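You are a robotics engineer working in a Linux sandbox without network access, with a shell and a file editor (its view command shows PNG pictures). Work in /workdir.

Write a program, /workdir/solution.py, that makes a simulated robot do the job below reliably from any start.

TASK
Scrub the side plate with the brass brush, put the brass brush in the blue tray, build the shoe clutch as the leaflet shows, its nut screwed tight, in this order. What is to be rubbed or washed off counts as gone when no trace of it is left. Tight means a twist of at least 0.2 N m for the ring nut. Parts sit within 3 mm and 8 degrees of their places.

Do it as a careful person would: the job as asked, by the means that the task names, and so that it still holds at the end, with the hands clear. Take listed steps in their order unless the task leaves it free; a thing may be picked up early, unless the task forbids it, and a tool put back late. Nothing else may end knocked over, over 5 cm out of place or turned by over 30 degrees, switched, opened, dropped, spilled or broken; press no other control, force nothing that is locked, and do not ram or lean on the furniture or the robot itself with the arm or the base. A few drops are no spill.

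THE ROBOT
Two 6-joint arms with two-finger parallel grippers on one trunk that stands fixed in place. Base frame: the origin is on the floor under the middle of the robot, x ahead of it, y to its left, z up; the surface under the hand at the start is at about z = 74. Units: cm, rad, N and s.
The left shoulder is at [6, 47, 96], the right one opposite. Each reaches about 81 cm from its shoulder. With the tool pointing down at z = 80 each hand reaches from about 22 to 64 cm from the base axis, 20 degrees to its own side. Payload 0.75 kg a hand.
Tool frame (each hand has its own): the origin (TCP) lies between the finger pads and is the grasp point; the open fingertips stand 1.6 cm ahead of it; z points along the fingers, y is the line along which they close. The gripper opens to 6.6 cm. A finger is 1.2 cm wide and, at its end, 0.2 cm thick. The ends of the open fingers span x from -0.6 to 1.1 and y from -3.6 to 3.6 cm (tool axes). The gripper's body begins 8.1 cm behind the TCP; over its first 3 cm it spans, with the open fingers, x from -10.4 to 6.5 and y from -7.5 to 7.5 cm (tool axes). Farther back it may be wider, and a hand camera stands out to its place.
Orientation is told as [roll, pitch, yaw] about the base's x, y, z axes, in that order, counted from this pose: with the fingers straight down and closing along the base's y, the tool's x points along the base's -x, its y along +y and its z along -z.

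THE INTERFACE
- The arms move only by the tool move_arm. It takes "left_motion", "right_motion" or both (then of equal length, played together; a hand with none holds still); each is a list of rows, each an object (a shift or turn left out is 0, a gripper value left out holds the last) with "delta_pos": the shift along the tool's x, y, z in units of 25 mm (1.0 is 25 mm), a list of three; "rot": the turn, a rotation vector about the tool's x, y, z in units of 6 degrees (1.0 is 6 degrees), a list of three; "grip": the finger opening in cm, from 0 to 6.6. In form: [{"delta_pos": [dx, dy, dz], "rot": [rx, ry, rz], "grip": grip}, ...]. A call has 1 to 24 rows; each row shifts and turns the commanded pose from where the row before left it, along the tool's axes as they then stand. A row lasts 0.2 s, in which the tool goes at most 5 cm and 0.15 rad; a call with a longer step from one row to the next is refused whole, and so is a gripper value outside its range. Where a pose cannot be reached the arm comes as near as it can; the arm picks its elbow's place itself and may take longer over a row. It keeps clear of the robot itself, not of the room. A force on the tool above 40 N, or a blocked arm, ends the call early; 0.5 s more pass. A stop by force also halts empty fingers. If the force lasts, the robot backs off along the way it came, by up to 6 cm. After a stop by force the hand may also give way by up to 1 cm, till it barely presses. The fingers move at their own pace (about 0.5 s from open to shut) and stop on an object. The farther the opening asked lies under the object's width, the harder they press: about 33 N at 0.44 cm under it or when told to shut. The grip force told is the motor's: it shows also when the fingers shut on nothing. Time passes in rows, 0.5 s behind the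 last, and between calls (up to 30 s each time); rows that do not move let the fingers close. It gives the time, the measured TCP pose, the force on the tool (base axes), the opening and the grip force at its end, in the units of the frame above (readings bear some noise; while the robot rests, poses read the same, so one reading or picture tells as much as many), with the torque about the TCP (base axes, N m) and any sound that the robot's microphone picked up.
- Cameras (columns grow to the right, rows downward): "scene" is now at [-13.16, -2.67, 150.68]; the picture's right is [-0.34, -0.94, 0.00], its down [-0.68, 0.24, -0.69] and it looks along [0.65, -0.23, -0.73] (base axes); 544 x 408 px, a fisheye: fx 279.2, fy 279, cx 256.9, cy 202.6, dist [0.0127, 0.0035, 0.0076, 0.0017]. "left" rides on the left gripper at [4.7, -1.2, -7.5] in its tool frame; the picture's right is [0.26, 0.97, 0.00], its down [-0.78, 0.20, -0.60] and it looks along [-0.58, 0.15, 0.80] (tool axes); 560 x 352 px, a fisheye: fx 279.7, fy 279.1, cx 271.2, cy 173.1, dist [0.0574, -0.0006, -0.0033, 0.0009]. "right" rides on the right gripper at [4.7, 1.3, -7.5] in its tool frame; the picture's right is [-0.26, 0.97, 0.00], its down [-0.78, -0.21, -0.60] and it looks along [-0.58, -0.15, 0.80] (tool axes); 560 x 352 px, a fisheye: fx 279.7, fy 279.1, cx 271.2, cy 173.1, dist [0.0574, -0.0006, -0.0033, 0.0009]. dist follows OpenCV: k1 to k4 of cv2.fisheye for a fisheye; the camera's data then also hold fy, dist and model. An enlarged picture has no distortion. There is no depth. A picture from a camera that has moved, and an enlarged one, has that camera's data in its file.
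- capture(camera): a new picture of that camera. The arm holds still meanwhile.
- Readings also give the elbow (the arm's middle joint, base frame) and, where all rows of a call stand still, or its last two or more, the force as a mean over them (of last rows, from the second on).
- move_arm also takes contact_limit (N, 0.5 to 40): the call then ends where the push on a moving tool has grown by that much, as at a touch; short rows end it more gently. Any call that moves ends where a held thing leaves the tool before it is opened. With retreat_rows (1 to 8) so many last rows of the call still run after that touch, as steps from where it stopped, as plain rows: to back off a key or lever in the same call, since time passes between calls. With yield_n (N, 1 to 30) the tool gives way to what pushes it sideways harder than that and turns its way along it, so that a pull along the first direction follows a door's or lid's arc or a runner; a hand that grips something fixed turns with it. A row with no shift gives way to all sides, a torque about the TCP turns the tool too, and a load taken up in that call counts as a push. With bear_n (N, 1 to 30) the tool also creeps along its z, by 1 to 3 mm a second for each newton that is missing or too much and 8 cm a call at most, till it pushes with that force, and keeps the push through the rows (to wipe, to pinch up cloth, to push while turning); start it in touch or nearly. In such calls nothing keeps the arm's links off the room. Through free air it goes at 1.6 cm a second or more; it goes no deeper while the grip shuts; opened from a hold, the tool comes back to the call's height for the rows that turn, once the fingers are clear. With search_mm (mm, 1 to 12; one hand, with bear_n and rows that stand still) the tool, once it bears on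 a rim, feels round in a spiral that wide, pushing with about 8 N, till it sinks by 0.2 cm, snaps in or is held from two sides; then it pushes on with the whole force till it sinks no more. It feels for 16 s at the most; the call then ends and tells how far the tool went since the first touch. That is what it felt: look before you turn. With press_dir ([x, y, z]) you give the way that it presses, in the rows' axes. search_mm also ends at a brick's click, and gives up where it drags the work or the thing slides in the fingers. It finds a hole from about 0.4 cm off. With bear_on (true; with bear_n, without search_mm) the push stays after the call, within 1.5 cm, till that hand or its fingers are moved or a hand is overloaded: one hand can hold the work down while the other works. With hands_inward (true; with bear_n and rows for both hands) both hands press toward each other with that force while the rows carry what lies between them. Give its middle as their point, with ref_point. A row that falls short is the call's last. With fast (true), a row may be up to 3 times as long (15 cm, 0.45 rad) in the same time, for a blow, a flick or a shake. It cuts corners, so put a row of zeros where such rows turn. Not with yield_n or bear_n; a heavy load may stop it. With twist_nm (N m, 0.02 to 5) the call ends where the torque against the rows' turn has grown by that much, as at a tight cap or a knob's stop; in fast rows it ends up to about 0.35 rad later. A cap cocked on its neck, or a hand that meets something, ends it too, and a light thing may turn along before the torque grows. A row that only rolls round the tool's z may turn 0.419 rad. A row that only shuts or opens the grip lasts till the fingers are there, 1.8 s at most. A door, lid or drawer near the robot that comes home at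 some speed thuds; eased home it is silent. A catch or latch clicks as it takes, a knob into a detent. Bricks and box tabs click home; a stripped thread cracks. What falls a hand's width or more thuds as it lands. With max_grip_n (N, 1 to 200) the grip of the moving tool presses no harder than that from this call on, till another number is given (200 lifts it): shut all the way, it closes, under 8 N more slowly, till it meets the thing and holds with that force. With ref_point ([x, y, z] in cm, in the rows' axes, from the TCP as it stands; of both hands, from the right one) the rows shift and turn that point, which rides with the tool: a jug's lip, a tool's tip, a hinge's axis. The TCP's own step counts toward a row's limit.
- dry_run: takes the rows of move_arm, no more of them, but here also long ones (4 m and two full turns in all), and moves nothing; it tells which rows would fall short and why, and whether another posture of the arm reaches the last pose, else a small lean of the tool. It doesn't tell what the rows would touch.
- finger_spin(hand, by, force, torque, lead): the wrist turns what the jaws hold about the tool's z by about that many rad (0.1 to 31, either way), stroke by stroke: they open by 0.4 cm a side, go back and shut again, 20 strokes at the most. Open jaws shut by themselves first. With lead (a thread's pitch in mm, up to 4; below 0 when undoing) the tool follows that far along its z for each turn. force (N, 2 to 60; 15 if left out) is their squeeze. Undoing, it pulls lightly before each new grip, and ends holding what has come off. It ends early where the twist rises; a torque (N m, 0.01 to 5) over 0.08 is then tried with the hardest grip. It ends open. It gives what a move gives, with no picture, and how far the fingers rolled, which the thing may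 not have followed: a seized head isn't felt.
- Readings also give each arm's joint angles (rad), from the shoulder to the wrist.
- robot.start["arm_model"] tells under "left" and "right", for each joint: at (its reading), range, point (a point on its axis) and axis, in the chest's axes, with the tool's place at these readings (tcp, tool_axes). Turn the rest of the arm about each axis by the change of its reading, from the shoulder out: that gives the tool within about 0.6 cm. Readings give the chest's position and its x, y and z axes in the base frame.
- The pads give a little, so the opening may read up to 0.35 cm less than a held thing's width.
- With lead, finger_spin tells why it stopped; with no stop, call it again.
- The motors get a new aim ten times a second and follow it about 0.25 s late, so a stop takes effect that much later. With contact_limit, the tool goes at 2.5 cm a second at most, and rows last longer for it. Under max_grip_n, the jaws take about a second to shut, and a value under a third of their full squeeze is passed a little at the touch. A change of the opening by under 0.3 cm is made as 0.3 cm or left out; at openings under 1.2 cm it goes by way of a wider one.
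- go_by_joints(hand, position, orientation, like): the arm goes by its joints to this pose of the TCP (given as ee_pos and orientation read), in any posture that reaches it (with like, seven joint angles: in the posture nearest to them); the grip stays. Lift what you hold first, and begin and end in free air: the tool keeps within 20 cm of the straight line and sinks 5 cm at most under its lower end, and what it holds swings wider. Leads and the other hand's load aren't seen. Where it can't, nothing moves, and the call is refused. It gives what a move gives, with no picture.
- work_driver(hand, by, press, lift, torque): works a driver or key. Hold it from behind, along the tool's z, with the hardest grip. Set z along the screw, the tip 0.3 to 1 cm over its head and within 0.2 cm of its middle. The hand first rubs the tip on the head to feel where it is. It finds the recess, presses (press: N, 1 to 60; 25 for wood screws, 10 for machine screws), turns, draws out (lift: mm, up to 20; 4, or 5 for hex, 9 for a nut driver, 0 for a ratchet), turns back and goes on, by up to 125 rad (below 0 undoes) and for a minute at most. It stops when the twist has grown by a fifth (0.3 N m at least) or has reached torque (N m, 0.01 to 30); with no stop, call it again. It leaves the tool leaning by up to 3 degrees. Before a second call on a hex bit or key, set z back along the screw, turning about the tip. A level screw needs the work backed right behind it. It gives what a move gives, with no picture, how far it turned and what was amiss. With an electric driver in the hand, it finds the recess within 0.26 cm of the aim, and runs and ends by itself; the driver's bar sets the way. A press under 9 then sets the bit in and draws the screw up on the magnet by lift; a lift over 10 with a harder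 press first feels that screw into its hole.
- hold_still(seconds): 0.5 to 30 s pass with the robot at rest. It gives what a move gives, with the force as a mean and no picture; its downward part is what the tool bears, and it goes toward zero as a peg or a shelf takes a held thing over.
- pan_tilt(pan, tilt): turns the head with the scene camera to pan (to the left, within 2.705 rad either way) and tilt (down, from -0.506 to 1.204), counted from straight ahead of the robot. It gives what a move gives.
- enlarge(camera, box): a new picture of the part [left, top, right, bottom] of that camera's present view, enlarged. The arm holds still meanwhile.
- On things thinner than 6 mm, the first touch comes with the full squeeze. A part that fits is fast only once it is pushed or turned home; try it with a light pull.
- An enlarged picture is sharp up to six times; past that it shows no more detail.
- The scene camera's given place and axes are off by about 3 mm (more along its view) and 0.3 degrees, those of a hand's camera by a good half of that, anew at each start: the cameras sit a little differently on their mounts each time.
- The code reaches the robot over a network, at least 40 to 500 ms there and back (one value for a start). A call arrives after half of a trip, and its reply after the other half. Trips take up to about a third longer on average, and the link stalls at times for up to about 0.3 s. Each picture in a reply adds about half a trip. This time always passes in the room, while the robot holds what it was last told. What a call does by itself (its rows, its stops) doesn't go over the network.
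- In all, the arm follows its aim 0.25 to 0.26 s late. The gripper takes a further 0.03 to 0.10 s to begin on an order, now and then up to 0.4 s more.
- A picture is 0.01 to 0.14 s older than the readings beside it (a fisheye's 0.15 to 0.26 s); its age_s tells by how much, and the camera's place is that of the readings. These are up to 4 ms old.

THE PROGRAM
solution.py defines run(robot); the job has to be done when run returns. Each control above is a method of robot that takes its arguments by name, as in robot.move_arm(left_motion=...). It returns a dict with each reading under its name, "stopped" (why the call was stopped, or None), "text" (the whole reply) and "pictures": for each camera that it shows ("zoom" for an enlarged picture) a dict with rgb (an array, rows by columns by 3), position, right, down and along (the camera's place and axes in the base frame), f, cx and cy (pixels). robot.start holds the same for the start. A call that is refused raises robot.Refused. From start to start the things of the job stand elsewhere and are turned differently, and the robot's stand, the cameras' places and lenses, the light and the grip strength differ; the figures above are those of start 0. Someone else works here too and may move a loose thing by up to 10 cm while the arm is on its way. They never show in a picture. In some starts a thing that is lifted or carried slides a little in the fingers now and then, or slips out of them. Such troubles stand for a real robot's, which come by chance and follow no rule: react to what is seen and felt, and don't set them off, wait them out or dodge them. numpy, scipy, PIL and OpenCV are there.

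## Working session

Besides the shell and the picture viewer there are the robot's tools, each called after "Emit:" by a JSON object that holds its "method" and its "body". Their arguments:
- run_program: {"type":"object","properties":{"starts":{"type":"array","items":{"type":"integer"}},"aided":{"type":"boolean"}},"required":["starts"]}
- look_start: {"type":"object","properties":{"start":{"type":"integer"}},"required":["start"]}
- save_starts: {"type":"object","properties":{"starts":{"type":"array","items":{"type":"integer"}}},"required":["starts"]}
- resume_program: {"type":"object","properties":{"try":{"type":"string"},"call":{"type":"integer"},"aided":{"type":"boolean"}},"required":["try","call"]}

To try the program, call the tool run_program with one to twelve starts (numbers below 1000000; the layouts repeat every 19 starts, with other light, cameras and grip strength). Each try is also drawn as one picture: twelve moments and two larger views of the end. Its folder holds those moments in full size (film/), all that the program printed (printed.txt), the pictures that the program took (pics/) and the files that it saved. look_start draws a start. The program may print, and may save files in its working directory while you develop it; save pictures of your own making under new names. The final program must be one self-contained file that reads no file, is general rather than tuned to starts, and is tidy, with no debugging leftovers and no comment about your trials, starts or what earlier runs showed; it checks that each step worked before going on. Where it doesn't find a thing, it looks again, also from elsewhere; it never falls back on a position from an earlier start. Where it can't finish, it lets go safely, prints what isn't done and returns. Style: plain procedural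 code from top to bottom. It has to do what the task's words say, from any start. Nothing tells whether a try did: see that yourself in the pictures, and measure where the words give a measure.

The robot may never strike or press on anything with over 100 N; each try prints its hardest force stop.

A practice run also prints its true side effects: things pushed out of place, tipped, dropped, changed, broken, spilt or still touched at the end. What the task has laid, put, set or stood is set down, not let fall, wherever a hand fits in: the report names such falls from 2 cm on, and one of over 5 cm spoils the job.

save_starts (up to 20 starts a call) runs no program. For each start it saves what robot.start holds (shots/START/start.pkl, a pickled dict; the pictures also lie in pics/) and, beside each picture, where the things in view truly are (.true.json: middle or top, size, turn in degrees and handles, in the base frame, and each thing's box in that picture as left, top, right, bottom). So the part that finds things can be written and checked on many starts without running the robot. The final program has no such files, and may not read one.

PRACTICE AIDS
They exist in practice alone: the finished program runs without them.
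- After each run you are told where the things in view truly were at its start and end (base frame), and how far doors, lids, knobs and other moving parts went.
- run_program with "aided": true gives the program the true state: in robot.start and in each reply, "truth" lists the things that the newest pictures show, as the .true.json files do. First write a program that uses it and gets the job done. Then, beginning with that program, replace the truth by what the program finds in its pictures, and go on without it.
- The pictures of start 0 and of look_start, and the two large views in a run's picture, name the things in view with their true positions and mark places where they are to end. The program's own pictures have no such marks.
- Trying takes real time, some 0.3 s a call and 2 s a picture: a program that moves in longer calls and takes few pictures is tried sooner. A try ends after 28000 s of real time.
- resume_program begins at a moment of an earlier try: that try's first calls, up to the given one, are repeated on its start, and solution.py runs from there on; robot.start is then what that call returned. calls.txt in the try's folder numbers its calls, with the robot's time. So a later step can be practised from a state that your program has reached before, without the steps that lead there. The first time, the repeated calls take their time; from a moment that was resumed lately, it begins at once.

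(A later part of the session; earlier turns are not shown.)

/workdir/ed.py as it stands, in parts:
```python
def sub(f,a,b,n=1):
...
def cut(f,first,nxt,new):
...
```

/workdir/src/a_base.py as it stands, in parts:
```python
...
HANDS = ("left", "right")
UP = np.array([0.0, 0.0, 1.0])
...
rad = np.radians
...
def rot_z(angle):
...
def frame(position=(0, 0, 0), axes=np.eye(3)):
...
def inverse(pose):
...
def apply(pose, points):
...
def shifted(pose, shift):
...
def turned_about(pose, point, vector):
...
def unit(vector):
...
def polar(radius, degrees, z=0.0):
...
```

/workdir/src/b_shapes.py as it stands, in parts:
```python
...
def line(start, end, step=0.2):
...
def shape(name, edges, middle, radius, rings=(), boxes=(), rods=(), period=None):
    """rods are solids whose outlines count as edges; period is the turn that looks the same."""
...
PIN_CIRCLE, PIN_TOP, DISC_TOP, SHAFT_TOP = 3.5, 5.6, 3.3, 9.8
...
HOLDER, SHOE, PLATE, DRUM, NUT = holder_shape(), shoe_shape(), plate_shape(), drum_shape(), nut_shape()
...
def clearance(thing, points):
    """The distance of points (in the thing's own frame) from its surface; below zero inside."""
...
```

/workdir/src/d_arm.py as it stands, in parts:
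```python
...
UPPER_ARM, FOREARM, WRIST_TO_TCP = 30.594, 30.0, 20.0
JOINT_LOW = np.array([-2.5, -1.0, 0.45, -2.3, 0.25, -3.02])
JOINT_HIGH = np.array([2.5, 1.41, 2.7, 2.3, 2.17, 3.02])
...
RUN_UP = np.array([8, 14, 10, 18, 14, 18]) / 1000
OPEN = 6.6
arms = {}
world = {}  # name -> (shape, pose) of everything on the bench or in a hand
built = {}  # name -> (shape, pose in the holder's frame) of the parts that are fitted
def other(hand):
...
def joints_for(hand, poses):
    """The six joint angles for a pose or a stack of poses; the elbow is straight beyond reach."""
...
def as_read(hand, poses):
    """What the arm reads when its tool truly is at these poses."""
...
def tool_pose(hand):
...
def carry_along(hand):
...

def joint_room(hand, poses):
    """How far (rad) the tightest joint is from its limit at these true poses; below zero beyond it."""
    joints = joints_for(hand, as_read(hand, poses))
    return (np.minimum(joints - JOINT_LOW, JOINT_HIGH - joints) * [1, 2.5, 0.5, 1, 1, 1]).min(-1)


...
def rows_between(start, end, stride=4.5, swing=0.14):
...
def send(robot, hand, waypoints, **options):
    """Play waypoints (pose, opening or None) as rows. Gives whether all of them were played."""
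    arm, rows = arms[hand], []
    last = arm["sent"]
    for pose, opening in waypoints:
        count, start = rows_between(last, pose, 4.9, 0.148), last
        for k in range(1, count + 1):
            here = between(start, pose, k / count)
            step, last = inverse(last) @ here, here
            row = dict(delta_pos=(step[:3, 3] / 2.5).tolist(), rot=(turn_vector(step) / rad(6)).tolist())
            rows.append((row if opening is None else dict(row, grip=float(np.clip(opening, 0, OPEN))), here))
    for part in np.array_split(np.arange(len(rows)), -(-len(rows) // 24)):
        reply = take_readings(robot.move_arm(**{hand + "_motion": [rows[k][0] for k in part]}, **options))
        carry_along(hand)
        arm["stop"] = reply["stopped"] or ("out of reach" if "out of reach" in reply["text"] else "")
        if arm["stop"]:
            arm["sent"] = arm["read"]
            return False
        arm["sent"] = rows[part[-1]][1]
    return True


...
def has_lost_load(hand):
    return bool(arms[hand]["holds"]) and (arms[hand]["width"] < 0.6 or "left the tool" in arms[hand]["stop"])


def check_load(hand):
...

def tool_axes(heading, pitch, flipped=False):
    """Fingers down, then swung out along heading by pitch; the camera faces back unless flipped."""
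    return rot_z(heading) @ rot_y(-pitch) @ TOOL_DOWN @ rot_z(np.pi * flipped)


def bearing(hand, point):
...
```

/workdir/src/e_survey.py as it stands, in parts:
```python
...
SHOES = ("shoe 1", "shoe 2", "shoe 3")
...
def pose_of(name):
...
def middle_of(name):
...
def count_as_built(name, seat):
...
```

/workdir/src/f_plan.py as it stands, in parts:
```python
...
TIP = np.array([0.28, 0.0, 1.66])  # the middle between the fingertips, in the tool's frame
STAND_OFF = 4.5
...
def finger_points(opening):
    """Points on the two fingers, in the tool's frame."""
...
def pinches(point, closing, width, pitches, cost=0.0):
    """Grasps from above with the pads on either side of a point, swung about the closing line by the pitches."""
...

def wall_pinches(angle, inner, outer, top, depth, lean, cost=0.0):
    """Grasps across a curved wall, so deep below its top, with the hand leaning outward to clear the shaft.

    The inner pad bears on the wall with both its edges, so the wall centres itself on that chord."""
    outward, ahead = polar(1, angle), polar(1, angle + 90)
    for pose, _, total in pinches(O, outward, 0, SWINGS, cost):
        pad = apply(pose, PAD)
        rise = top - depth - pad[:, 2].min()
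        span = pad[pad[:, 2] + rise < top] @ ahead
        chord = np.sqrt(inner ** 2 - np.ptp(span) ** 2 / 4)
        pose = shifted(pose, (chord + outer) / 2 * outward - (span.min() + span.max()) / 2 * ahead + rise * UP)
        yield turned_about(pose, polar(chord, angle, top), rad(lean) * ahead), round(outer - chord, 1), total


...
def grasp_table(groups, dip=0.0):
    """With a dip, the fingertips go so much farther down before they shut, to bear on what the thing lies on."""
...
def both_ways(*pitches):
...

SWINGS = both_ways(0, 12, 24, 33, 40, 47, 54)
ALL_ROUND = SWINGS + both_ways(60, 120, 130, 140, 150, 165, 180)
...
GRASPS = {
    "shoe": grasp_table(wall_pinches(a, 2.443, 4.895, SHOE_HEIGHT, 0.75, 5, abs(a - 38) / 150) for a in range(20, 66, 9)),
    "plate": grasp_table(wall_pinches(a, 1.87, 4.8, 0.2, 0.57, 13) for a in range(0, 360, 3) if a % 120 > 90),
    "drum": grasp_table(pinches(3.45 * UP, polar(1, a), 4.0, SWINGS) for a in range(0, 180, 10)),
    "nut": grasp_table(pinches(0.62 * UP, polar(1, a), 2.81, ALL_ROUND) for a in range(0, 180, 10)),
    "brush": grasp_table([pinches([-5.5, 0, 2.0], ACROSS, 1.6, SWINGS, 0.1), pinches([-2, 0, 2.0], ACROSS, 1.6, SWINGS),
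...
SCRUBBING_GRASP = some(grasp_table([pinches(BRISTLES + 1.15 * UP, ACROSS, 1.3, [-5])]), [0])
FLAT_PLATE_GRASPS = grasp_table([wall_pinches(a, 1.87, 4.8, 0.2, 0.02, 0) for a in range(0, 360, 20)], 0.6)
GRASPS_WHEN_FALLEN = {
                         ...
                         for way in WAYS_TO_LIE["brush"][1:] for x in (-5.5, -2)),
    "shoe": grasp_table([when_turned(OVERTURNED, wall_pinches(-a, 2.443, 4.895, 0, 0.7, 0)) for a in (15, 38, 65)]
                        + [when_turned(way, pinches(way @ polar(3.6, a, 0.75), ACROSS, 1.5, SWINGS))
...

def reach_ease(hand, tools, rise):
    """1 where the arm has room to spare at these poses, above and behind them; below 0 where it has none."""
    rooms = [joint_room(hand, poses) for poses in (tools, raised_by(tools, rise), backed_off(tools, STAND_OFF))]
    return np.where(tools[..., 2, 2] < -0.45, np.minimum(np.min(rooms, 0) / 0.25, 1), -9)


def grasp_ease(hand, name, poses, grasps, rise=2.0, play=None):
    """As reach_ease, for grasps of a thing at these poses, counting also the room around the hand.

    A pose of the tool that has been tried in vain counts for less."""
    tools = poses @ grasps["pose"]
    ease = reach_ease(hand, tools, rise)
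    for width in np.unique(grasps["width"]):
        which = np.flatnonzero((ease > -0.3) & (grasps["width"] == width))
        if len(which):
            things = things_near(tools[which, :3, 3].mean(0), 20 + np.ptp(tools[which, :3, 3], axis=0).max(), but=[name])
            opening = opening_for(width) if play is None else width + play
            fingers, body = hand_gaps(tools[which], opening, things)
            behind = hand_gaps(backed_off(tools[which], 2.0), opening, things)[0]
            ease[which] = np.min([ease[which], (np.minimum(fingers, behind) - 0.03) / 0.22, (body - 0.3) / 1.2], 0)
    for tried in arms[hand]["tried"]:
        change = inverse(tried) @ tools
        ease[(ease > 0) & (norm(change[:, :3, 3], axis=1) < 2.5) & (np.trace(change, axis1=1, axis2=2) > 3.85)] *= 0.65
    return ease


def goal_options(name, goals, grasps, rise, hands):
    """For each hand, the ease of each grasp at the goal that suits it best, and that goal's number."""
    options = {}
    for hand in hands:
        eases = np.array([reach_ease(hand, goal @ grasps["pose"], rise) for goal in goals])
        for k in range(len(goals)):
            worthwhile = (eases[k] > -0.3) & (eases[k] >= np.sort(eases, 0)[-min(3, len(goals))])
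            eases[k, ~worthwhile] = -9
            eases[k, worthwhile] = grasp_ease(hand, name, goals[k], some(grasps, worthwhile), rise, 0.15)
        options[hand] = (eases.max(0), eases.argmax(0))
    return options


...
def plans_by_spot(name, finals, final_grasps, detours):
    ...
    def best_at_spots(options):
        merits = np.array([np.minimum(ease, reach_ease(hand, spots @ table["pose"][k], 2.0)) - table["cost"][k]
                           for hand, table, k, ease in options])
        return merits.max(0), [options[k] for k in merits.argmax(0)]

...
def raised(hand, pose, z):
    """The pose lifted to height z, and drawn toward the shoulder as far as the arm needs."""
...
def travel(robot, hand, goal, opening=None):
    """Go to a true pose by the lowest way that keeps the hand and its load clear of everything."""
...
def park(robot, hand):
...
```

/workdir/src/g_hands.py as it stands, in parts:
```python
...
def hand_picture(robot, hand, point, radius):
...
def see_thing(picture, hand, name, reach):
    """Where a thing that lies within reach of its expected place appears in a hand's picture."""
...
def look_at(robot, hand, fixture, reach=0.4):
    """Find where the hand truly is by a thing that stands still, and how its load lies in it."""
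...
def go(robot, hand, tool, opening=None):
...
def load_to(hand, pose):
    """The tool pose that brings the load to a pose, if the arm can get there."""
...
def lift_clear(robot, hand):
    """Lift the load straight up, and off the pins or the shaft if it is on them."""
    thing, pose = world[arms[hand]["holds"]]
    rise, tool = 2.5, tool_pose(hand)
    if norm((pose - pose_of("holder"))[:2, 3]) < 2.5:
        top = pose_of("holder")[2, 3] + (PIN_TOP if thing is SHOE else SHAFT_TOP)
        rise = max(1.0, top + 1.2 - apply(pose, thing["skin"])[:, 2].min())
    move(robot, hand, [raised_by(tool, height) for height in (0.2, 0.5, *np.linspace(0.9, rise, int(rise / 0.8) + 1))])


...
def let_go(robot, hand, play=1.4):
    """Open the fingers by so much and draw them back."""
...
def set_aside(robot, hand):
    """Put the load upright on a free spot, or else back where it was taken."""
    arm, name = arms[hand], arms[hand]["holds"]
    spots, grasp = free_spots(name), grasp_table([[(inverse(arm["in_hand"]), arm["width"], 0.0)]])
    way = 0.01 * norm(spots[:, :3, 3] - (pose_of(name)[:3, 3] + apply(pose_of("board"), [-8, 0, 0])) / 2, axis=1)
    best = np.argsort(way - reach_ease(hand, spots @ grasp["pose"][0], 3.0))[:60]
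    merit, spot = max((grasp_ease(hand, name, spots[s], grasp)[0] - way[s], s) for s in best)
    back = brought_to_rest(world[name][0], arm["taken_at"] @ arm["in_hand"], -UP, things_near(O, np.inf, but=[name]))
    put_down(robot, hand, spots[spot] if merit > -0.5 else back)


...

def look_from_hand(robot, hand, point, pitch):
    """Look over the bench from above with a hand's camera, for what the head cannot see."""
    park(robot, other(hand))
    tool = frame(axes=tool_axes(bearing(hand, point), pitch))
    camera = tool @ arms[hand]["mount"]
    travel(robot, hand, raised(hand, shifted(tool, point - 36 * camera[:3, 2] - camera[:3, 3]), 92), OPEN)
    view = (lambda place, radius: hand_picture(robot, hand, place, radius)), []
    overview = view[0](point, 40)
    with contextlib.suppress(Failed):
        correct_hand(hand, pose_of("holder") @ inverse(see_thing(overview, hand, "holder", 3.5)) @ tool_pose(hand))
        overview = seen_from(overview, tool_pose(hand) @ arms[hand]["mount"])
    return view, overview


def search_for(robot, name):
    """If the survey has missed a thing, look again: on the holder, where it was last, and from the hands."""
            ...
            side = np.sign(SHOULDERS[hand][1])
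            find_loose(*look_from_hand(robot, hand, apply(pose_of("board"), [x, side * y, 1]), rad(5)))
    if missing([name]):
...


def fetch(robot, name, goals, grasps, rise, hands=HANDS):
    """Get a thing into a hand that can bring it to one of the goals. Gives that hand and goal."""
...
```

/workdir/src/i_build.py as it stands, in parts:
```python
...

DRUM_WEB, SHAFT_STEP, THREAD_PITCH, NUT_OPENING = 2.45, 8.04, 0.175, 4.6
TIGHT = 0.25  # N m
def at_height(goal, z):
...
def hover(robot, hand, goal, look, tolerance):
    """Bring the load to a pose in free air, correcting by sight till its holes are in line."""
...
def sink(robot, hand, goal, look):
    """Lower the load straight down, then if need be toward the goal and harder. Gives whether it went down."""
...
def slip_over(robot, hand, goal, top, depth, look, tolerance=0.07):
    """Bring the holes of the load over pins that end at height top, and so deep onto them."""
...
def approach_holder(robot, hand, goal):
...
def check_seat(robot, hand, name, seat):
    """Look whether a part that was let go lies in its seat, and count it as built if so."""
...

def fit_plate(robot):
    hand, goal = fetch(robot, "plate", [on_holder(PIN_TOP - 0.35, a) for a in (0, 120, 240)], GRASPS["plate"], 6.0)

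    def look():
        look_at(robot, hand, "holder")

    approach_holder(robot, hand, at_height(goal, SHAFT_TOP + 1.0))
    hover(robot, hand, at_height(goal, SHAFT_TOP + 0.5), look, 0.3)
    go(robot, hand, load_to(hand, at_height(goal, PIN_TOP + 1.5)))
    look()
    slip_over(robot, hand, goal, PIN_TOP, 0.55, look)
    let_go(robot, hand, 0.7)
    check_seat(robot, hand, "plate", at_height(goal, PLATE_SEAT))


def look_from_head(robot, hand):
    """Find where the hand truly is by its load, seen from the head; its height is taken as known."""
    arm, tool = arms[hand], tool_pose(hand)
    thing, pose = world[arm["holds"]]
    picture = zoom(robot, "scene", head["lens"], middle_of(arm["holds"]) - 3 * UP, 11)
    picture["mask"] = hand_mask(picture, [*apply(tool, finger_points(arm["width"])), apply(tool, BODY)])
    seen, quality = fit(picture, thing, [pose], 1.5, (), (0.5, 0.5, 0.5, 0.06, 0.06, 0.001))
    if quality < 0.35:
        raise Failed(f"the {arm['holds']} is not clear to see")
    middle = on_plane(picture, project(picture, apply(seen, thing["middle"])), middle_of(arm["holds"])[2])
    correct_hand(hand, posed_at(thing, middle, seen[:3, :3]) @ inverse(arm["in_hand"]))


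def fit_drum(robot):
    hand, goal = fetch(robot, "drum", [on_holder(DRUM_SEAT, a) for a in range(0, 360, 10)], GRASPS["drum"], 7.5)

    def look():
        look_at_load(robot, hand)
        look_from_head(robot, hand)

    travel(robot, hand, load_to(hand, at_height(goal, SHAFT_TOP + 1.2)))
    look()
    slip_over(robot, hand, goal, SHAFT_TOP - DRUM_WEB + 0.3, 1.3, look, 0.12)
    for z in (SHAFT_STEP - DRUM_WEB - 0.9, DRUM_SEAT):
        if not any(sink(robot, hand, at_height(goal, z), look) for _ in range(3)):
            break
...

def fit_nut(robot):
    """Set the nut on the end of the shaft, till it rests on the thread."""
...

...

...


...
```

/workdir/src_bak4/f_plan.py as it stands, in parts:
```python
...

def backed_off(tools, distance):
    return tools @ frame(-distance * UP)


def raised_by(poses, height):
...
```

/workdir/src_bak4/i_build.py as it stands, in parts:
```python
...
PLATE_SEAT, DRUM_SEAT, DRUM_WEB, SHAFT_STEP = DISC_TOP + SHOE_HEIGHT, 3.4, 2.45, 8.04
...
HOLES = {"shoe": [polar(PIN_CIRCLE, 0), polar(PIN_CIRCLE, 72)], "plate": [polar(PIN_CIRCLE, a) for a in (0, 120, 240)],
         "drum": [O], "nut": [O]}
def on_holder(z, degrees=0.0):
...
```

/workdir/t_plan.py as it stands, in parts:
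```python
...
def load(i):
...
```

```bash
cd /workdir; cat > t.py <<'E'
from ed import *
# arms
sub('d_arm.py','''def joint_room(hand, poses):
    """How far (rad) the tightest joint is from its limit at these true poses; below zero beyond it."""
    joints = joints_for(hand, as_read(hand, poses))
    return (np.minimum(joints - JOINT_LOW, JOINT_HIGH - joints) * [1, 2.5, 0.5, 1, 1, 1]).min(-1)
''','''def joint_room(hand, poses, bend=0.0):
    """How far (rad) the tightest joint is from its limit at these true poses; below zero beyond it.

    bend is how much more than its least the elbow is to stay bent."""
    joints = joints_for(hand, as_read(hand, poses))
    room = np.minimum(joints - JOINT_LOW - [0, 0, bend, 0, 0, 0], JOINT_HIGH - joints) * [1, 2.5, 0.5, 1, 1, 1]
    return np.minimum(room.min(-1), (backed_off(poses, WRIST_TO_TCP)[..., 0, 3] - TRUNK_FRONT) / 16)
''')
sub('d_arm.py','OPEN = 6.6\n','TRUNK_FRONT = 14.5  # the wrists stay ahead of this\nOPEN = 6.6\n')
sub('d_arm.py','''    last = arm["sent"]
    for pose, opening in waypoints:
        count, start = rows_between(last, pose, 4.9, 0.148), last''','''    last, pace = arm["sent"], 0.35 if arm["holds"] == "drum" else 1.0
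    for pose, opening in waypoints:
        count, start = rows_between(last, pose, 4.9 * pace, 0.148 * pace), last''')
sub('d_arm.py','''(arms[hand]["width"] < 0.6 or "left the tool" in arms[hand]["stop"])''','''arms[hand]["width"] < 0.6''')
sub('d_arm.py','''def backed_off''' if False else 'def tool_axes','def tool_axes')
# plans
sub('f_plan.py','def wall_pinches(angle, inner, outer, top, depth, lean, cost=0.0):','def wall_pinches(angle, inner, outer, top, depth, lean, pitches, cost=0.0):')
sub('f_plan.py','pinches(O, outward, 0, SWINGS, cost)','pinches(O, outward, 0, pitches, cost)')
sub('f_plan.py','0.75, 5, abs(a - 38) / 150) for a in range(20, 66, 9)),','0.75, 5, SWINGS, abs(a - 38) / 150) for a in range(20, 66, 9)),')
sub('f_plan.py','''    "plate": grasp_table(wall_pinches(a, 1.87, 4.8, 0.2, 0.57, 13) for a in range(0, 360, 3) if a % 120 > 90),
''','''    "plate": dict(plate_grasps(PLATE_LEAN), pose_at_goal=plate_grasps(PLATE_LEAN + PLATE_TIP)["pose"]),
''')
sub('f_plan.py','''SWINGS = both_ways(0, 12''','''def plate_grasps(lean):
    """The thin plate stays between the pads only if they are upright and not swung far. They go beside a pin."""
    return grasp_table(wall_pinches(a, 1.87, 4.8, 0.2, 0.68, lean, both_ways(pitch), max(0, pitch - 29) / 14)
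                       for a in range(0, 360, 4) if a % 120 > 92 for pitch in (21, 25, 29, 33, 37, 42))


PLATE_LEAN, PLATE_TIP = 2, 10  # the plate is tipped to go on, so that the inner finger clears the shaft
ELBOW_BEND = {"drum": 0.35, "plate": -0.1}
SWINGS = both_ways(0, 12''')
sub('f_plan.py','0.2, 0.02, 0) for a in range(0, 360, 20)], 0.6)','0.2, 0.02, 0, SWINGS) for a in range(0, 360, 20)], 0.6)')
sub('f_plan.py','2.443, 4.895, 0, 0.7, 0)) for a','2.443, 4.895, 0, 0.7, 0, SWINGS)) for a')
sub('f_plan.py','pinches(3.45 * UP, polar(1, a), 4.0, SWINGS)','pinches(3.45 * UP, polar(1, a), 4.0, SWINGS + both_ways(60))')
sub('f_plan.py','''def reach_ease(hand, tools, rise):''','''def reach_ease(hand, name, tools, rise):''')
sub('f_plan.py','''    rooms = [joint_room(hand, poses) for poses in (tools, raised_by(tools, rise), backed_off(tools, STAND_OFF))]''','''    rooms = [joint_room(hand, poses, ELBOW_BEND.get(name, 0))
             for poses in (tools, raised_by(tools, rise), backed_off(tools, STAND_OFF))]''')
sub('f_plan.py','ease = reach_ease(hand, tools, rise)','ease = reach_ease(hand, name, tools, rise)')
sub('f_plan.py','''    options = {}
    for hand in hands:
        eases = np.array([reach_ease(hand, goal''','''    options, grasps = {}, dict(grasps, pose=grasps.get("pose_at_goal", grasps["pose"]))
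    for hand in hands:
        eases = np.array([reach_ease(hand, name, goal''')
sub('f_plan.py','reach_ease(hand, spots @ table','reach_ease(hand, name, spots @ table')
sub('g_hands.py','reach_ease(hand, spots @ grasp','reach_ease(hand, name, spots @ grasp')
# hands
sub('g_hands.py','''    rise, tool = 2.5, tool_pose(hand)''','''    rise, tool = 4.0 if thing is DRUM else 2.5, tool_pose(hand)''')
sub('g_hands.py','''        rise = max(1.0, top + 1.2 - apply''','''        rise = max(1.0, top + rise / 2 - apply''')
cut('g_hands.py','def look_from_hand','    view = (lambda place','''def aim_camera(robot, hand, point, pitch, distance):
    """Bring an empty hand to where its camera looks at a point from that far."""
    tool = frame(axes=tool_axes(bearing(hand, point), pitch))
    camera = tool @ arms[hand]["mount"]
    tool = shifted(tool, point - distance * camera[:3, 2] - camera[:3, 3])
    travel(robot, hand, raised(hand, tool, max(90, tool[2, 3] + 0.1)), OPEN)


def look_from_hand(robot, hand, point):
    """Look over the bench from above with a hand's camera, for what the head cannot see."""
    park(robot, other(hand))
    aim_camera(robot, hand, point, rad(5), 36)
''')
sub('g_hands.py','[x, side * y, 1]), rad(5)))','[x, side * y, 1])))')
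cut('i_build.py','def fit_plate','def fit_nut','''def fit_plate(robot):
    """Bring the tipped plate over the shaft and onto the pin beside the fingers; let go, it drops on the others."""
    hand, seat = fetch(robot, "plate", [on_holder(PIN_TOP + 0.15, a) for a in (0, 120, 240)], GRASPS["plate"], 6.0)
    outward = unit(apply(seat @ inverse(arms[hand]["in_hand"]), TIP) * [1, 1, 0] - seat[:3, 3] * [1, 1, 0])
    pin = max(apply(seat, HOLES["plate"]), key=lambda hole: hole @ outward)
    goal = turned_about(seat, pin, rad(PLATE_TIP) * np.cross(UP, outward))

    def look():
        look_at(robot, hand, "holder")

    approach_holder(robot, hand, at_height(goal, SHAFT_TOP + 1.5))
    hover(robot, hand, at_height(goal, SHAFT_TOP + 0.8), look, 0.3)
    go(robot, hand, load_to(hand, at_height(goal, PIN_TOP + 2)))
    look()
    slip_over(robot, hand, goal, PIN_TOP + (goal - seat)[2, 3], 0.5, look)
    let_go(robot, hand, 0.7)
    check_seat(robot, hand, "plate", at_height(seat, PLATE_SEAT))


def fit_drum(robot):
    """The drum hides the shaft from the hand that holds it, so the other hand watches from the side."""
    hand, goal = fetch(robot, "drum", [on_holder(DRUM_SEAT, a) for a in range(0, 360, 10)], GRASPS["drum"], 9.0)
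    watcher = other(hand)

    def look(reach=0.6):
        check_load(hand)
        picture = hand_picture(robot, watcher, middle_of("drum"), 9)
        arms[hand]["in_hand"] = inverse(tool_pose(hand)) @ see_thing(picture, watcher, "drum", reach)
        carry_along(hand)

    aim_camera(robot, watcher, middle_of("holder") + 3 * UP, rad(20), 29)
    for reach in (3.0, 0.4):
        look_at(robot, watcher, "holder", reach)
    travel(robot, hand, load_to(hand, at_height(goal, SHAFT_TOP + 3)))
    look(2.5)
    slip_over(robot, hand, goal, SHAFT_TOP + 0.2, 1.2, look, 0.12)
    for z in (SHAFT_STEP - 1.0, DRUM_SEAT + 1.8, DRUM_SEAT):
        if not any(sink(robot, hand, at_height(goal, z), look) for _ in range(3)):
            break
    let_go(robot, hand)
    check_seat(robot, watcher, "drum", goal)


''')
sub('i_build.py','DRUM_WEB, SHAFT_STEP, THREAD_PITCH, NUT_OPENING = 2.45, 8.04,','SHAFT_STEP, THREAD_PITCH, NUT_OPENING = 8.04,')
E
python3 t.py; python3 build.py; cat t_plan.py; cat fake.py | head -80
```

```text
2008 lines
from dev import *
import dev,json,os
def load(i):
    world.clear(); built.clear()
    s=pickle.load(open(f'shots/{i}/start.pkl','rb'))
    class R: start=s
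    wake_arms(R)
    T=json.load(open(f'shots/{i}/pics/000_scene.true.json'))['things']
    f=sorted(glob.glob(f'runs/00[67]_start{i}/log.pkl'))[-1]; pics=[e.get('pic',e) for e in pickle.load(open(f,'rb'))]
    def z(robot,camera,lens,point,radius):
        if radius>40: return pics[1]
        return min(pics[1:],key=lambda p:np.abs(project(p,point)-272).max() if p is not pics[1] else 272-radius*p['f']/100*.8)
    head['lens']=pics[0]; dev.zoom=z; survey(None)
def desc(name,p):
    m,h,g,to,fin=p; T=to@g['pose']; P=pose_of(name)@g['pose']
    pit=lambda T:f"{np.degrees(np.arccos(-T[2,2])):.0f}{'f' if T[2,0]>.1 else ''}"
    return f"{h[0]} {m:.2f} p{pit(P)}>{pit(T)}"+('' if fin else f" via({to[0,3]:.0f},{to[1,3]:.0f})")
def sim(name,goals,grasps,rise,hands=HANDS):
    out=[]
    for k in range(3):
        p=plan_move(name,goals,grasps,rise,hands)
        if p[0]<-.6: out.append('FAIL'); break
        out.append(desc(name,p)); world[name]=(world[name][0],p[3])
        if p[4]: break
    else: out.append('LOOP')
    return name+': '+', '.join(out)
if __name__=='__main__':
  for i in [int(a) for a in sys.argv[1:]]:
    load(i); H=pose_of('holder'); t0=time.time(); out=[]; world.pop('brush')
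    for k,n in enumerate(SHOES):
        out.append(sim(n,[H@frame(3.9*UP,rot_z(rad(120*k)))],GRASPS['shoe'],3.0)); world[n]=(SHOE,H@frame(DISC_TOP*UP,rot_z(rad(120*k))))
    out.append(sim('plate',[H@frame(5.3*UP,rot_z(rad(120*k))) for k in range(3)],GRASPS['plate'],6.0))
    out.append(sim('drum',[H@frame(3.4*UP,rot_z(rad(a))) for a in range(0,360,10)],GRASPS['drum'],7.5))
    out.append(sim('nut',[H@posed_at(NUT,8.8*UP,rot_z(rad(a))@w) for a in range(0,360,10) for w in (UPRIGHT,OVERTURNED)],GRASPS['nut'],2.5))
    print(i,f'{time.time()-t0:.0f}s',' | '.join(out))
"""Offline stand-in: ideal kinematics, blank pictures, fits return their guess."""
import sys,os,pickle,glob,time,numpy as np
from scipy.spatial.transform import Rotation
os.makedirs('/tmp/fake'+sys.argv[1],exist_ok=True); os.chdir('/tmp/fake'+sys.argv[1])
for f in ('looks.pkl',):
    if os.path.exists(f): os.remove(f)
i=int(sys.argv[1]); G={}
exec(compile(open('/workdir/solution.py').read(),'solution.py','exec'),G)
g=type('g',(),{'__getattr__':lambda s,k:G[k]})()
start=pickle.load(open(f'/workdir/shots/{i}/start.pkl','rb'))
pics=[e.get('pic',e) for e in pickle.load(open(sorted(glob.glob(f'/workdir/runs/00[67]_start{i%19}/log.pkl'))[-1],'rb'))]
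class R:
    class Refused(Exception): pass
    def __init__(s):
        s.start=start; s.t=0; s.calls=0; s.pics=0
        s.T={h:g.frame(start[h+'_ee_pos'],Rotation.from_euler('xyz',start[h+'_orientation']).as_matrix()@g.TOOL_DOWN) for h in g.HANDS}; s.w={h:6.6 for h in g.HANDS}
    def reply(s,text='',**k):
        s.calls+=1; s.t+=.3; r=dict(t=s.t,stopped=None,text=text,**k)
        for h,T in s.T.items():
            q=g.joints_for(h,T)+np.array([1.5,10,-1,-1,6,5])*0e-3; T=g.pose_for(h,q)
            r.update({h+'_ee_pos':T[:3,3].tolist(),h+'_orientation':Rotation.from_matrix(T[:3,:3]@g.TOOL_DOWN).as_euler('xyz').tolist(),h+'_grip_width':s.w[h],h+'_contact_force':[0,0,0],h+'_torque':[0,0,0],h+'_grip_force':0})
        return r
    def move_arm(s,**k):
        text=''; n=0
        for h in g.HANDS:
            rows=k.get(h+'_motion',[]); assert len(rows)<=24; n=max(n,len(rows))
            for row in rows:
                d=np.array(row.get('delta_pos',[0,0,0]))*2.5; w=np.array(row.get('rot',[0,0,0]))*np.radians(6); m=3 if k.get('fast') else 1
                assert np.linalg.norm(d)<=5*m and np.linalg.norm(w)<=.15*m,(d,w)
                s.T[h]=s.T[h]@g.frame(d,g.turn(w)); q=g.joints_for(h,s.T[h])
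                if (q<g.JOINT_LOW-.2).any() or (q>g.JOINT_HIGH+.1).any() or q[2]<.01: text='out of reach'; print('REACH',h,q.round(2))
                if 'grip' in row:
                    s.w[h]=row['grip']
                    if row['grip']==0:
                        tip=g.apply(s.T[h],g.TIP); n_=min((x for x in g.world if x in g.LOOSE),key=lambda x:g.gap_to([g.world[x]],tip[None])[0])
                        s.w[h]=dict(shoe=2.35,plate=2.8,drum=3.8,nut=2.6,brush=1.4)[g.world[n_][0]['name']]
        s.t+=.2*n+.5; return s.reply(text)
    def pan_tilt(s,**k): return s.reply()
    def hold_still(s,seconds): s.t+=seconds; return s.reply()
    def capture(s,camera): s.pics+=1; return s.reply(pictures={camera:pics[0] if camera=='scene' else start['pictures'][camera]})
    def enlarge(s,camera,box): s.pics+=1; return s.reply(pictures={'zoom':dict(pics[1],f=400.,rgb=pics[1]['rgb'].copy())})
real=G['survey']; done=[]
def survey(robot):
    if done: r.pics+=5; return
    done.append(1); z=G['zoom']
    G['zoom']=lambda robot,camera,lens,point,radius: pics[1] if radius>40 else min(pics[1:],key=lambda p:np.abs(g.project(p,point)-272).max() if p is not pics[1] else 272-radius*p['f']/100*.8)
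    real(robot); G['zoom']=z
    G['fit']=lambda picture,thing,guesses,*a,**k:(guesses[len(guesses)//2],.8)
    G['refine']=lambda picture,thing,pose,*a,**k:(pose,.8)
G['survey']=survey; G['rusty_sectors']=lambda robot: np.zeros(6,bool)
if len(sys.argv)>2: exec(sys.argv[2],G)
r=R(); t0=time.time(); G['run'](r); print('sim',round(r.t),'calls',r.calls,'pics',r.pics,'cpu',round(time.time()-t0),'real min',round((2.3*(r.t+time.time()-t0)+.3*r.calls+2*r.pics)/60))
```

```bash
cd /workdir; sed -i 's/on_holder(PIN_TOP + 0.15, a)/on_holder(PIN_TOP - 0.15, a)/' src/i_build.py; sed -i "s/frame(5.3\*UP/frame(5.45*UP/; s/GRASPS\['drum'\],7.5/GRASPS['drum'],9.0/" t_plan.py; (python3 t_plan.py 0 1 2 3 4 5 6 7 > /tmp/a.txt 2>&1 & python3 t_plan.py 8 9 10 11 12 14 15 18 > /tmp/b.txt 2>&1; wait); cat /tmp/a.txt /tmp/b.txt
```

```text
0 12s shoe 1: r 0.82 p4>5 via(37,-12), l 1.24 p47>47 | shoe 2: r 0.95 p41>40 | shoe 3: r 0.83 p14>5 via(31,-14), r 1.25 p47>47 | plate: l 0.15 p33f>33f | drum: r 0.70 p33>33 via(40,-6), l 1.15 p60>60 | nut: FAIL
1 8s shoe 1: r 0.64 p13>13 via(40,-7), l 1.01 p40>40 | shoe 2: r 1.29 p40>40 | shoe 3: r 0.87 p22f>13f via(32,-16), r 1.35 p40>40 | plate: l 0.15 p33f>33f | drum: r 1.11 p51>60 | nut: l 1.16 p45>47
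2 10s shoe 1: r 0.82 p4>5 via(37,-12), l 1.24 p40>40 | shoe 2: r 1.15 p40>40 | shoe 3: r 1.13 p46>47 | plate: l 0.15 p33f>33f | drum: r 0.69 p54>54 via(40,-6), l 1.15 p60>60 | nut: FAIL
3 12s shoe 1: r 0.84 p15>5 via(37,-12), l 1.27 p40>40 | shoe 2: r 0.90 p33>33 via(42,-6), l 1.35 p40>40 | shoe 3: r 0.82 p24f>5 via(38,-11), l 1.24 p47>47 | plate: l 0.15 p33f>33f | drum: r 0.79 p54>54 via(40,-3), l 1.29 p54>54 | nut: r 0.68 p53>54
4 11s shoe 1: r 0.84 p14>13 via(39,-7), l 1.27 p40>40 | shoe 2: r 0.80 p4>5 via(43,-4), l 1.23 p40>40 | shoe 3: r 0.77 p31f>13 via(35,-21), r 1.19 p47>47 | plate: l 0.15 p33f>33f | drum: r 0.67 p41>40 via(40,-6), l 1.12 p60>60 | nut: l 1.35 p40>40
5 11s shoe 1: r 0.85 p5>5 via(35,-12), l 1.29 p40>40 | shoe 2: r 1.23 p41>40 | shoe 3: r 0.91 p19>5 via(30,-26), r 1.35 p40>40 | plate: r 0.15 p33f>33f | drum: r 1.26 p60>60 | nut: l 1.29 p31>33
6 6s shoe 1: r 0.07 p5>5 via(39,-18), l 0.35 p54>54 | shoe 2: r 1.32 p40>40 | shoe 3: r 1.29 p40>40 | plate: r 0.14 p33f>33f | drum: r 1.06 p60>60 | nut: l 0.42 p52>54
7 10s shoe 1: r 0.41 p15f>5 via(38,-16), l 0.75 p47>47 | shoe 2: r 0.87 p5>5 via(43,-17), r 1.29 p40>40 | shoe 3: r 1.29 p40>40 | plate: r 0.15 p33f>33f | drum: r 1.26 p60>60 | nut: l 0.89 p52>54
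8 10s shoe 1: r 0.85 p6>5 via(36,-12), l 1.28 p40>40 | shoe 2: r 0.84 p48>47 | shoe 3: r 1.14 p39>40 | plate: l 0.15 p33f>33f | drum: r 0.71 p24>24 via(40,-7), l 1.15 p60>60 | nut: l 1.35 p39>40
9 10s shoe 1: r 0.27 p6>5 via(35,-19), l 0.56 p47>47 | shoe 2: r 1.14 p35f>33f | shoe 3: r 0.84 p5>5 via(38,-12), r 1.29 p40>40 | plate: r 0.15 p33f>33f | drum: r 1.26 p59>60 | nut: r 1.00 p39>40
10 9s shoe 1: r 0.88 p4>5 via(35,-10), l 1.33 p40>40 | shoe 2: l 1.09 p40>40 | shoe 3: r 0.84 p40>40 | plate: l 0.15 p33f>33f | drum: r 0.67 p60>60 | nut: l 1.35 p38>40
11 7s shoe 1: r 0.67 p12>13 via(38,-14), l 1.06 p40>40 | shoe 2: r 1.12 p34f>33f | shoe 3: r 1.35 p25>40 | plate: l 0.15 p33f>33f | drum: r 1.10 p55>60 | nut: l 1.20 p45>47
12 10s shoe 1: r 0.81 p21>5 via(37,-12), l 1.25 p47>47 | shoe 2: r 0.82 p5>5 via(39,-6), l 1.25 p47>47 | shoe 3: r 1.20 p47>47 | plate: l 0.15 p33f>33f | drum: r 0.66 p60>60 via(40,-6), l 1.14 p60>60 | nut: l 1.36 p31>33
14 10s shoe 1: r 0.60 p21f>5 via(38,-14), l 0.99 p40>40 | shoe 2: r 0.87 p12>13 via(45,-16), r 1.29 p40>40 | shoe 3: r 0.91 p4>5 via(32,-21), r 1.35 p40>40 | plate: l 0.15 p33f>33f | drum: r 1.08 p60>60 | nut: l 1.11 p38>50f
15 10s shoe 1: r 0.87 p25>24 via(43,-7), l 1.35 p40>40 | shoe 2: r 0.80 p4>5 via(44,-7), l 1.23 p40>40 | shoe 3: r 0.72 p46>47 via(46,2), l 1.22 p40>40 | plate: l 0.15 p33f>33f | drum: r 0.16 p61>60 via(46,-1), l 1.25 p60>60 | nut: l 1.38 p32>33
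18 9s shoe 1: r 0.62 p40>40 via(42,-10), l 1.08 p47>47 | shoe 2: r 0.81 p45>54 | shoe 3: r 0.76 p38>54 | plate: l 0.15 p33f>33f | drum: r 0.36 p61>60 via(45,-6), l 0.79 p60>60 | nut: l 1.19 p45>47
```

```bash
cd /workdir; cat > t.py <<'E'
from dev import *
import dev
built.clear(); world['holder']=(HOLDER,frame())
for k,n in enumerate(SHOES): count_as_built(n,frame(DISC_TOP*UP,rot_z(rad(120*k))))
shaft=shape("s",[line(O,UP)],O,1,rods=HOLDER["rods"][:2])
for pitch in (21,25,29,33,37,42):
  for depth in (0.55,0.68):
    out=[]
    for flip in (0,1):
      for sign in (1,-1):
        row=[]
        for lean,tip in ((2,10),(3,11)):
            g=[x for x in wall_pinches(108,1.87,4.8,0.2,depth,lean,[sign*pitch]) if (x[0][2,0]>0.1)==flip][0]
            seat=frame(5.1*UP); P=turned_about(seat,apply(seat,polar(3.5,120)),rad(tip)*polar(1,198))
            pts=apply(P@g[0],finger_points(g[1]).reshape(-1,3))
            row+= [clearance(shaft,pts).min(),clearance(world['holder'][0],pts).min()]
        out.append(np.array(row))
    print(pitch,depth,*out)
E
python3 t.py
```

```text
21 0.55 [0.15 0.09 0.24 0.05] [0.15 0.09 0.24 0.05] [0.13 0.12 0.24 0.08] [0.13 0.12 0.24 0.08]
21 0.68 [0.06 0.06 0.15 0.06] [0.06 0.06 0.15 0.06] [0.1  0.08 0.18 0.04] [0.1  0.08 0.18 0.04]
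25 0.55 [0.18 0.08 0.27 0.05] [0.18 0.08 0.27 0.05] [0.14 0.11 0.21 0.08] [0.14 0.11 0.21 0.08]
25 0.68 [0.09 0.09 0.18 0.05] [0.09 0.09 0.18 0.05] [0.09 0.07 0.18 0.03] [0.09 0.07 0.18 0.03]
29 0.55 [0.23 0.07 0.31 0.04] [0.23 0.07 0.31 0.04] [0.17 0.11 0.22 0.07] [0.17 0.11 0.22 0.07]
29 0.68 [0.13 0.08 0.21 0.05] [0.13 0.08 0.21 0.05] [0.06 0.06 0.16 0.02] [0.06 0.06 0.16 0.02]
33 0.55 [0.21 0.12 0.32 0.08] [0.21 0.12 0.32 0.08] [0.17 0.1  0.22 0.07] [0.17 0.1  0.22 0.07]
33 0.68 [0.16 0.08 0.26 0.04] [0.16 0.08 0.26 0.04] [0.05 0.05 0.15 0.01] [0.05 0.05 0.15 0.01]
37 0.55 [0.28 0.11 0.35 0.08] [0.28 0.11 0.35 0.08] [0.15 0.09 0.23 0.06] [0.15 0.09 0.23 0.06]
37 0.68 [0.22 0.07 0.28 0.03] [0.22 0.07 0.28 0.03] [0.04 0.04 0.1  0.05] [0.04 0.04 0.1  0.05]
42 0.55 [0.29 0.11 0.35 0.08] [0.29 0.11 0.35 0.08] [0.15 0.09 0.24 0.06] [0.15 0.09 0.24 0.06]
42 0.68 [0.23 0.06 0.29 0.02] [0.23 0.06 0.29 0.02] [0.01 0.01 0.09 0.03] [0.01 0.01 0.09 0.03]
```

```bash
cd /workdir; sed -i 's/on_holder(PIN_TOP - 0.15, a)/on_holder(PIN_TOP + 0.6, a)/; s/GRASPS\["plate"\], 6.0)/GRASPS["plate"], 5.0)/' src/i_build.py; sed -i 's/0.2, 0.68, lean/0.2, 0.62, lean/' src/f_plan.py; sed -i 's/TRUNK_FRONT = 14.5/TRUNK_FRONT = 12.0/' src/d_arm.py; sed -i "s/frame(5.45\*UP/frame(6.2*UP/; s/GRASPS\['plate'\],6.0/GRASPS['plate'],5.0/" t_plan.py; (python3 t_plan.py 0 1 2 3 4 5 6 7 > /tmp/a.txt 2>&1 & python3 t_plan.py 8 9 10 11 12 14 15 18 > /tmp/b.txt 2>&1; wait); cat /tmp/a.txt /tmp/b.txt | sed 's/ [0-9]*s shoe 1.*| plate/ plate/'; grep -h "would meet" runs/010_*/log.txt | head -3 | cut -c1-500
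```

```text
0 plate: l 0.86 p21>21 | drum: r 0.45 p47>47 | nut: FAIL
1 plate: l 0.72 p21>21 | drum: r 0.72 p31>40 | nut: l 1.16 p45>47
2 plate: l 0.86 p21>21 | drum: r 0.44 p54>54 | nut: FAIL
3 plate: l 0.86 p21>21 | drum: r 0.55 p47>47 via(40,-6), l 0.97 p33>33 | nut: r 0.68 p53>54
4 plate: l 0.86 p21>21 | drum: r 0.45 p48>47 | nut: l 1.35 p40>40
5 plate: l 0.86 p21>21 | drum: r 0.91 p33>33 | nut: l 1.29 p32>33
6 plate: r 0.70 p29>29 | drum: r 0.65 p40>40 | nut: l 0.42 p52>54
7 plate: r 0.86 p21>21 | drum: r 0.86 p40>40 | nut: l 0.89 p52>54
8 plate: l 0.86 p21>21 | drum: r 0.46 p46>47 | nut: l 1.35 p39>40
9 plate: r 0.86 p21>21 | drum: r 0.86 p40>40 | nut: r 1.00 p39>40
10 plate: l 0.86 p21>21 | drum: r 0.44 p54>54 | nut: l 1.35 p38>40
11 plate: l 0.77 p21>21 | drum: r 0.71 p38>40 | nut: l 1.20 p45>47
12 plate: l 0.86 p21>21 | drum: r 0.45 p47>47 | nut: l 1.36 p30>33
14 plate: l 0.70 p29>29 | drum: r 0.68 p40>40 | nut: l 1.11 p38>50f
15 plate: l 0.86 p21>21 | drum: r 0.09 p61>60 via(49,-1), l 0.86 p40>40 | nut: l 1.38 p32>33
18 plate: l 0.70 p29>29 | drum: r 0.29 p61>60 | nut: l 1.19 p45>47
[230 342]   ! move_arm None right hand out of reach, approached as far as the arm can: row 14 (row 14: the arm would meet the robot's body; short by 0.4 cm and 0.052 rad)
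[232 344]   ! move_arm None right hand out of reach, approached as far as the arm can: row 1 (row 1: the arm would meet the robot's body; short by 0.7 cm and 0.035 rad)
[241 360]   ! move_arm None right hand out of reach, approached as far as the arm can: row 17 (row 17: the arm would meet the robot's body; short by 2.2 cm and 0.14 rad)
```

```bash
cd /workdir; cat > t.py <<'E'
from t_plan import *
for i in (0,1,18):
    load(i); H=pose_of('holder')
    for k,n in enumerate(SHOES): count_as_built(n,H@frame(DISC_TOP*UP,rot_z(rad(120*k))))
    G=GRASPS['plate']; goals=[on_holder(6.2,a) for a in (0,120,240)]
    pit=np.round(np.degrees(np.arccos(-G['pose'][:,2,2]))); fl=G['pose'][:,2,0]>0.1
    for hand in HANDS:
        e,g=goal_options('plate',goals,G,5.0,[hand])[hand]; e0=grasp_ease(hand,'plate',pose_of('plate'),G); r=np.max([reach_ease(hand,'plate',q@G['pose_at_goal'],5.0) for q in goals],0)
        print(i,hand,*[f"p{p:.0f}{'f'*f}: {r[(pit==p)&(fl==f)].max():.2f} {e[(pit==p)&(fl==f)].max():.2f} {e0[(pit==p)&(fl==f)].max():.2f} |" for f in (0,1) for p in np.unique(pit)])
E
python3 t.py
```

```text
0 left p21: 1.00 0.44 1.00 | p25: 1.00 0.23 1.00 | p29: 1.00 0.31 1.00 | p33: 1.00 0.35 1.00 | p37: 1.00 0.43 1.00 | p42: 1.00 0.51 1.00 | p21f: 1.00 0.18 1.00 | p25f: 1.00 0.21 1.00 | p29f: 1.00 0.29 1.00 | p33f: 1.00 0.33 1.00 | p37f: 1.00 0.35 1.00 | p42f: 1.00 0.13 1.00 |
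0 right p21: -0.74 -9.00 -1.52 | p25: -0.70 -9.00 -1.60 | p29: -0.78 -9.00 -1.68 | p33: -1.14 -9.00 -1.77 | p37: -0.53 -9.00 -1.33 | p42: 0.19 0.19 0.01 | p21f: -0.72 -9.00 -1.55 | p25f: -0.74 -9.00 -1.63 | p29f: -1.07 -9.00 -1.71 | p33f: -1.19 -9.00 -1.80 | p37f: -0.23 -0.23 -0.84 | p42f: 0.28 0.13 0.12 |
1 left p21: 0.30 0.30 1.00 | p25: 0.49 0.23 1.00 | p29: 0.65 0.31 1.00 | p33: 0.77 0.35 1.00 | p37: 0.94 0.43 1.00 | p42: 0.99 0.51 1.00 | p21f: 0.37 0.18 1.00 | p25f: 0.54 0.21 1.00 | p29f: 0.69 0.29 1.00 | p33f: 0.80 0.33 1.00 | p37f: 0.90 0.35 1.00 | p42f: 1.00 0.13 1.00 |
1 right p21: 0.56 0.44 -1.51 | p25: 0.58 0.23 0.02 | p29: 0.60 0.31 0.41 | p33: 0.60 0.35 0.68 | p37: 0.72 0.43 0.89 | p42: 0.98 0.51 0.85 | p21f: 0.57 0.18 -0.90 | p25f: 0.59 0.21 0.17 | p29f: 0.60 0.29 0.41 | p33f: 0.60 0.33 0.67 | p37f: 0.79 0.35 0.87 | p42f: 1.00 0.13 0.89 |
18 left p21: 0.23 0.23 1.00 | p25: 0.47 0.23 1.00 | p29: 0.65 0.31 1.00 | p33: 0.80 0.35 1.00 | p37: 0.93 0.43 1.00 | p42: 1.00 0.51 1.00 | p21f: 0.31 0.18 1.00 | p25f: 0.53 0.21 1.00 | p29f: 0.70 0.29 1.00 | p33f: 0.84 0.33 1.00 | p37f: 0.96 0.35 1.00 | p42f: 1.00 0.13 1.00 |
18 right p21: -0.87 -9.00 -1.52 | p25: -0.96 -9.00 -1.60 | p29: -1.05 -9.00 -1.68 | p33: -1.17 -9.00 -1.76 | p37: -1.29 -9.00 -1.85 | p42: -1.46 -9.00 -1.98 | p21f: -0.90 -9.00 -1.55 | p25f: -0.99 -9.00 -1.63 | p29f: -1.09 -9.00 -1.71 | p33f: -1.21 -9.00 -1.79 | p37f: -1.34 -9.00 -1.89 | p42f: -1.52 -9.00 -2.02 |
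```

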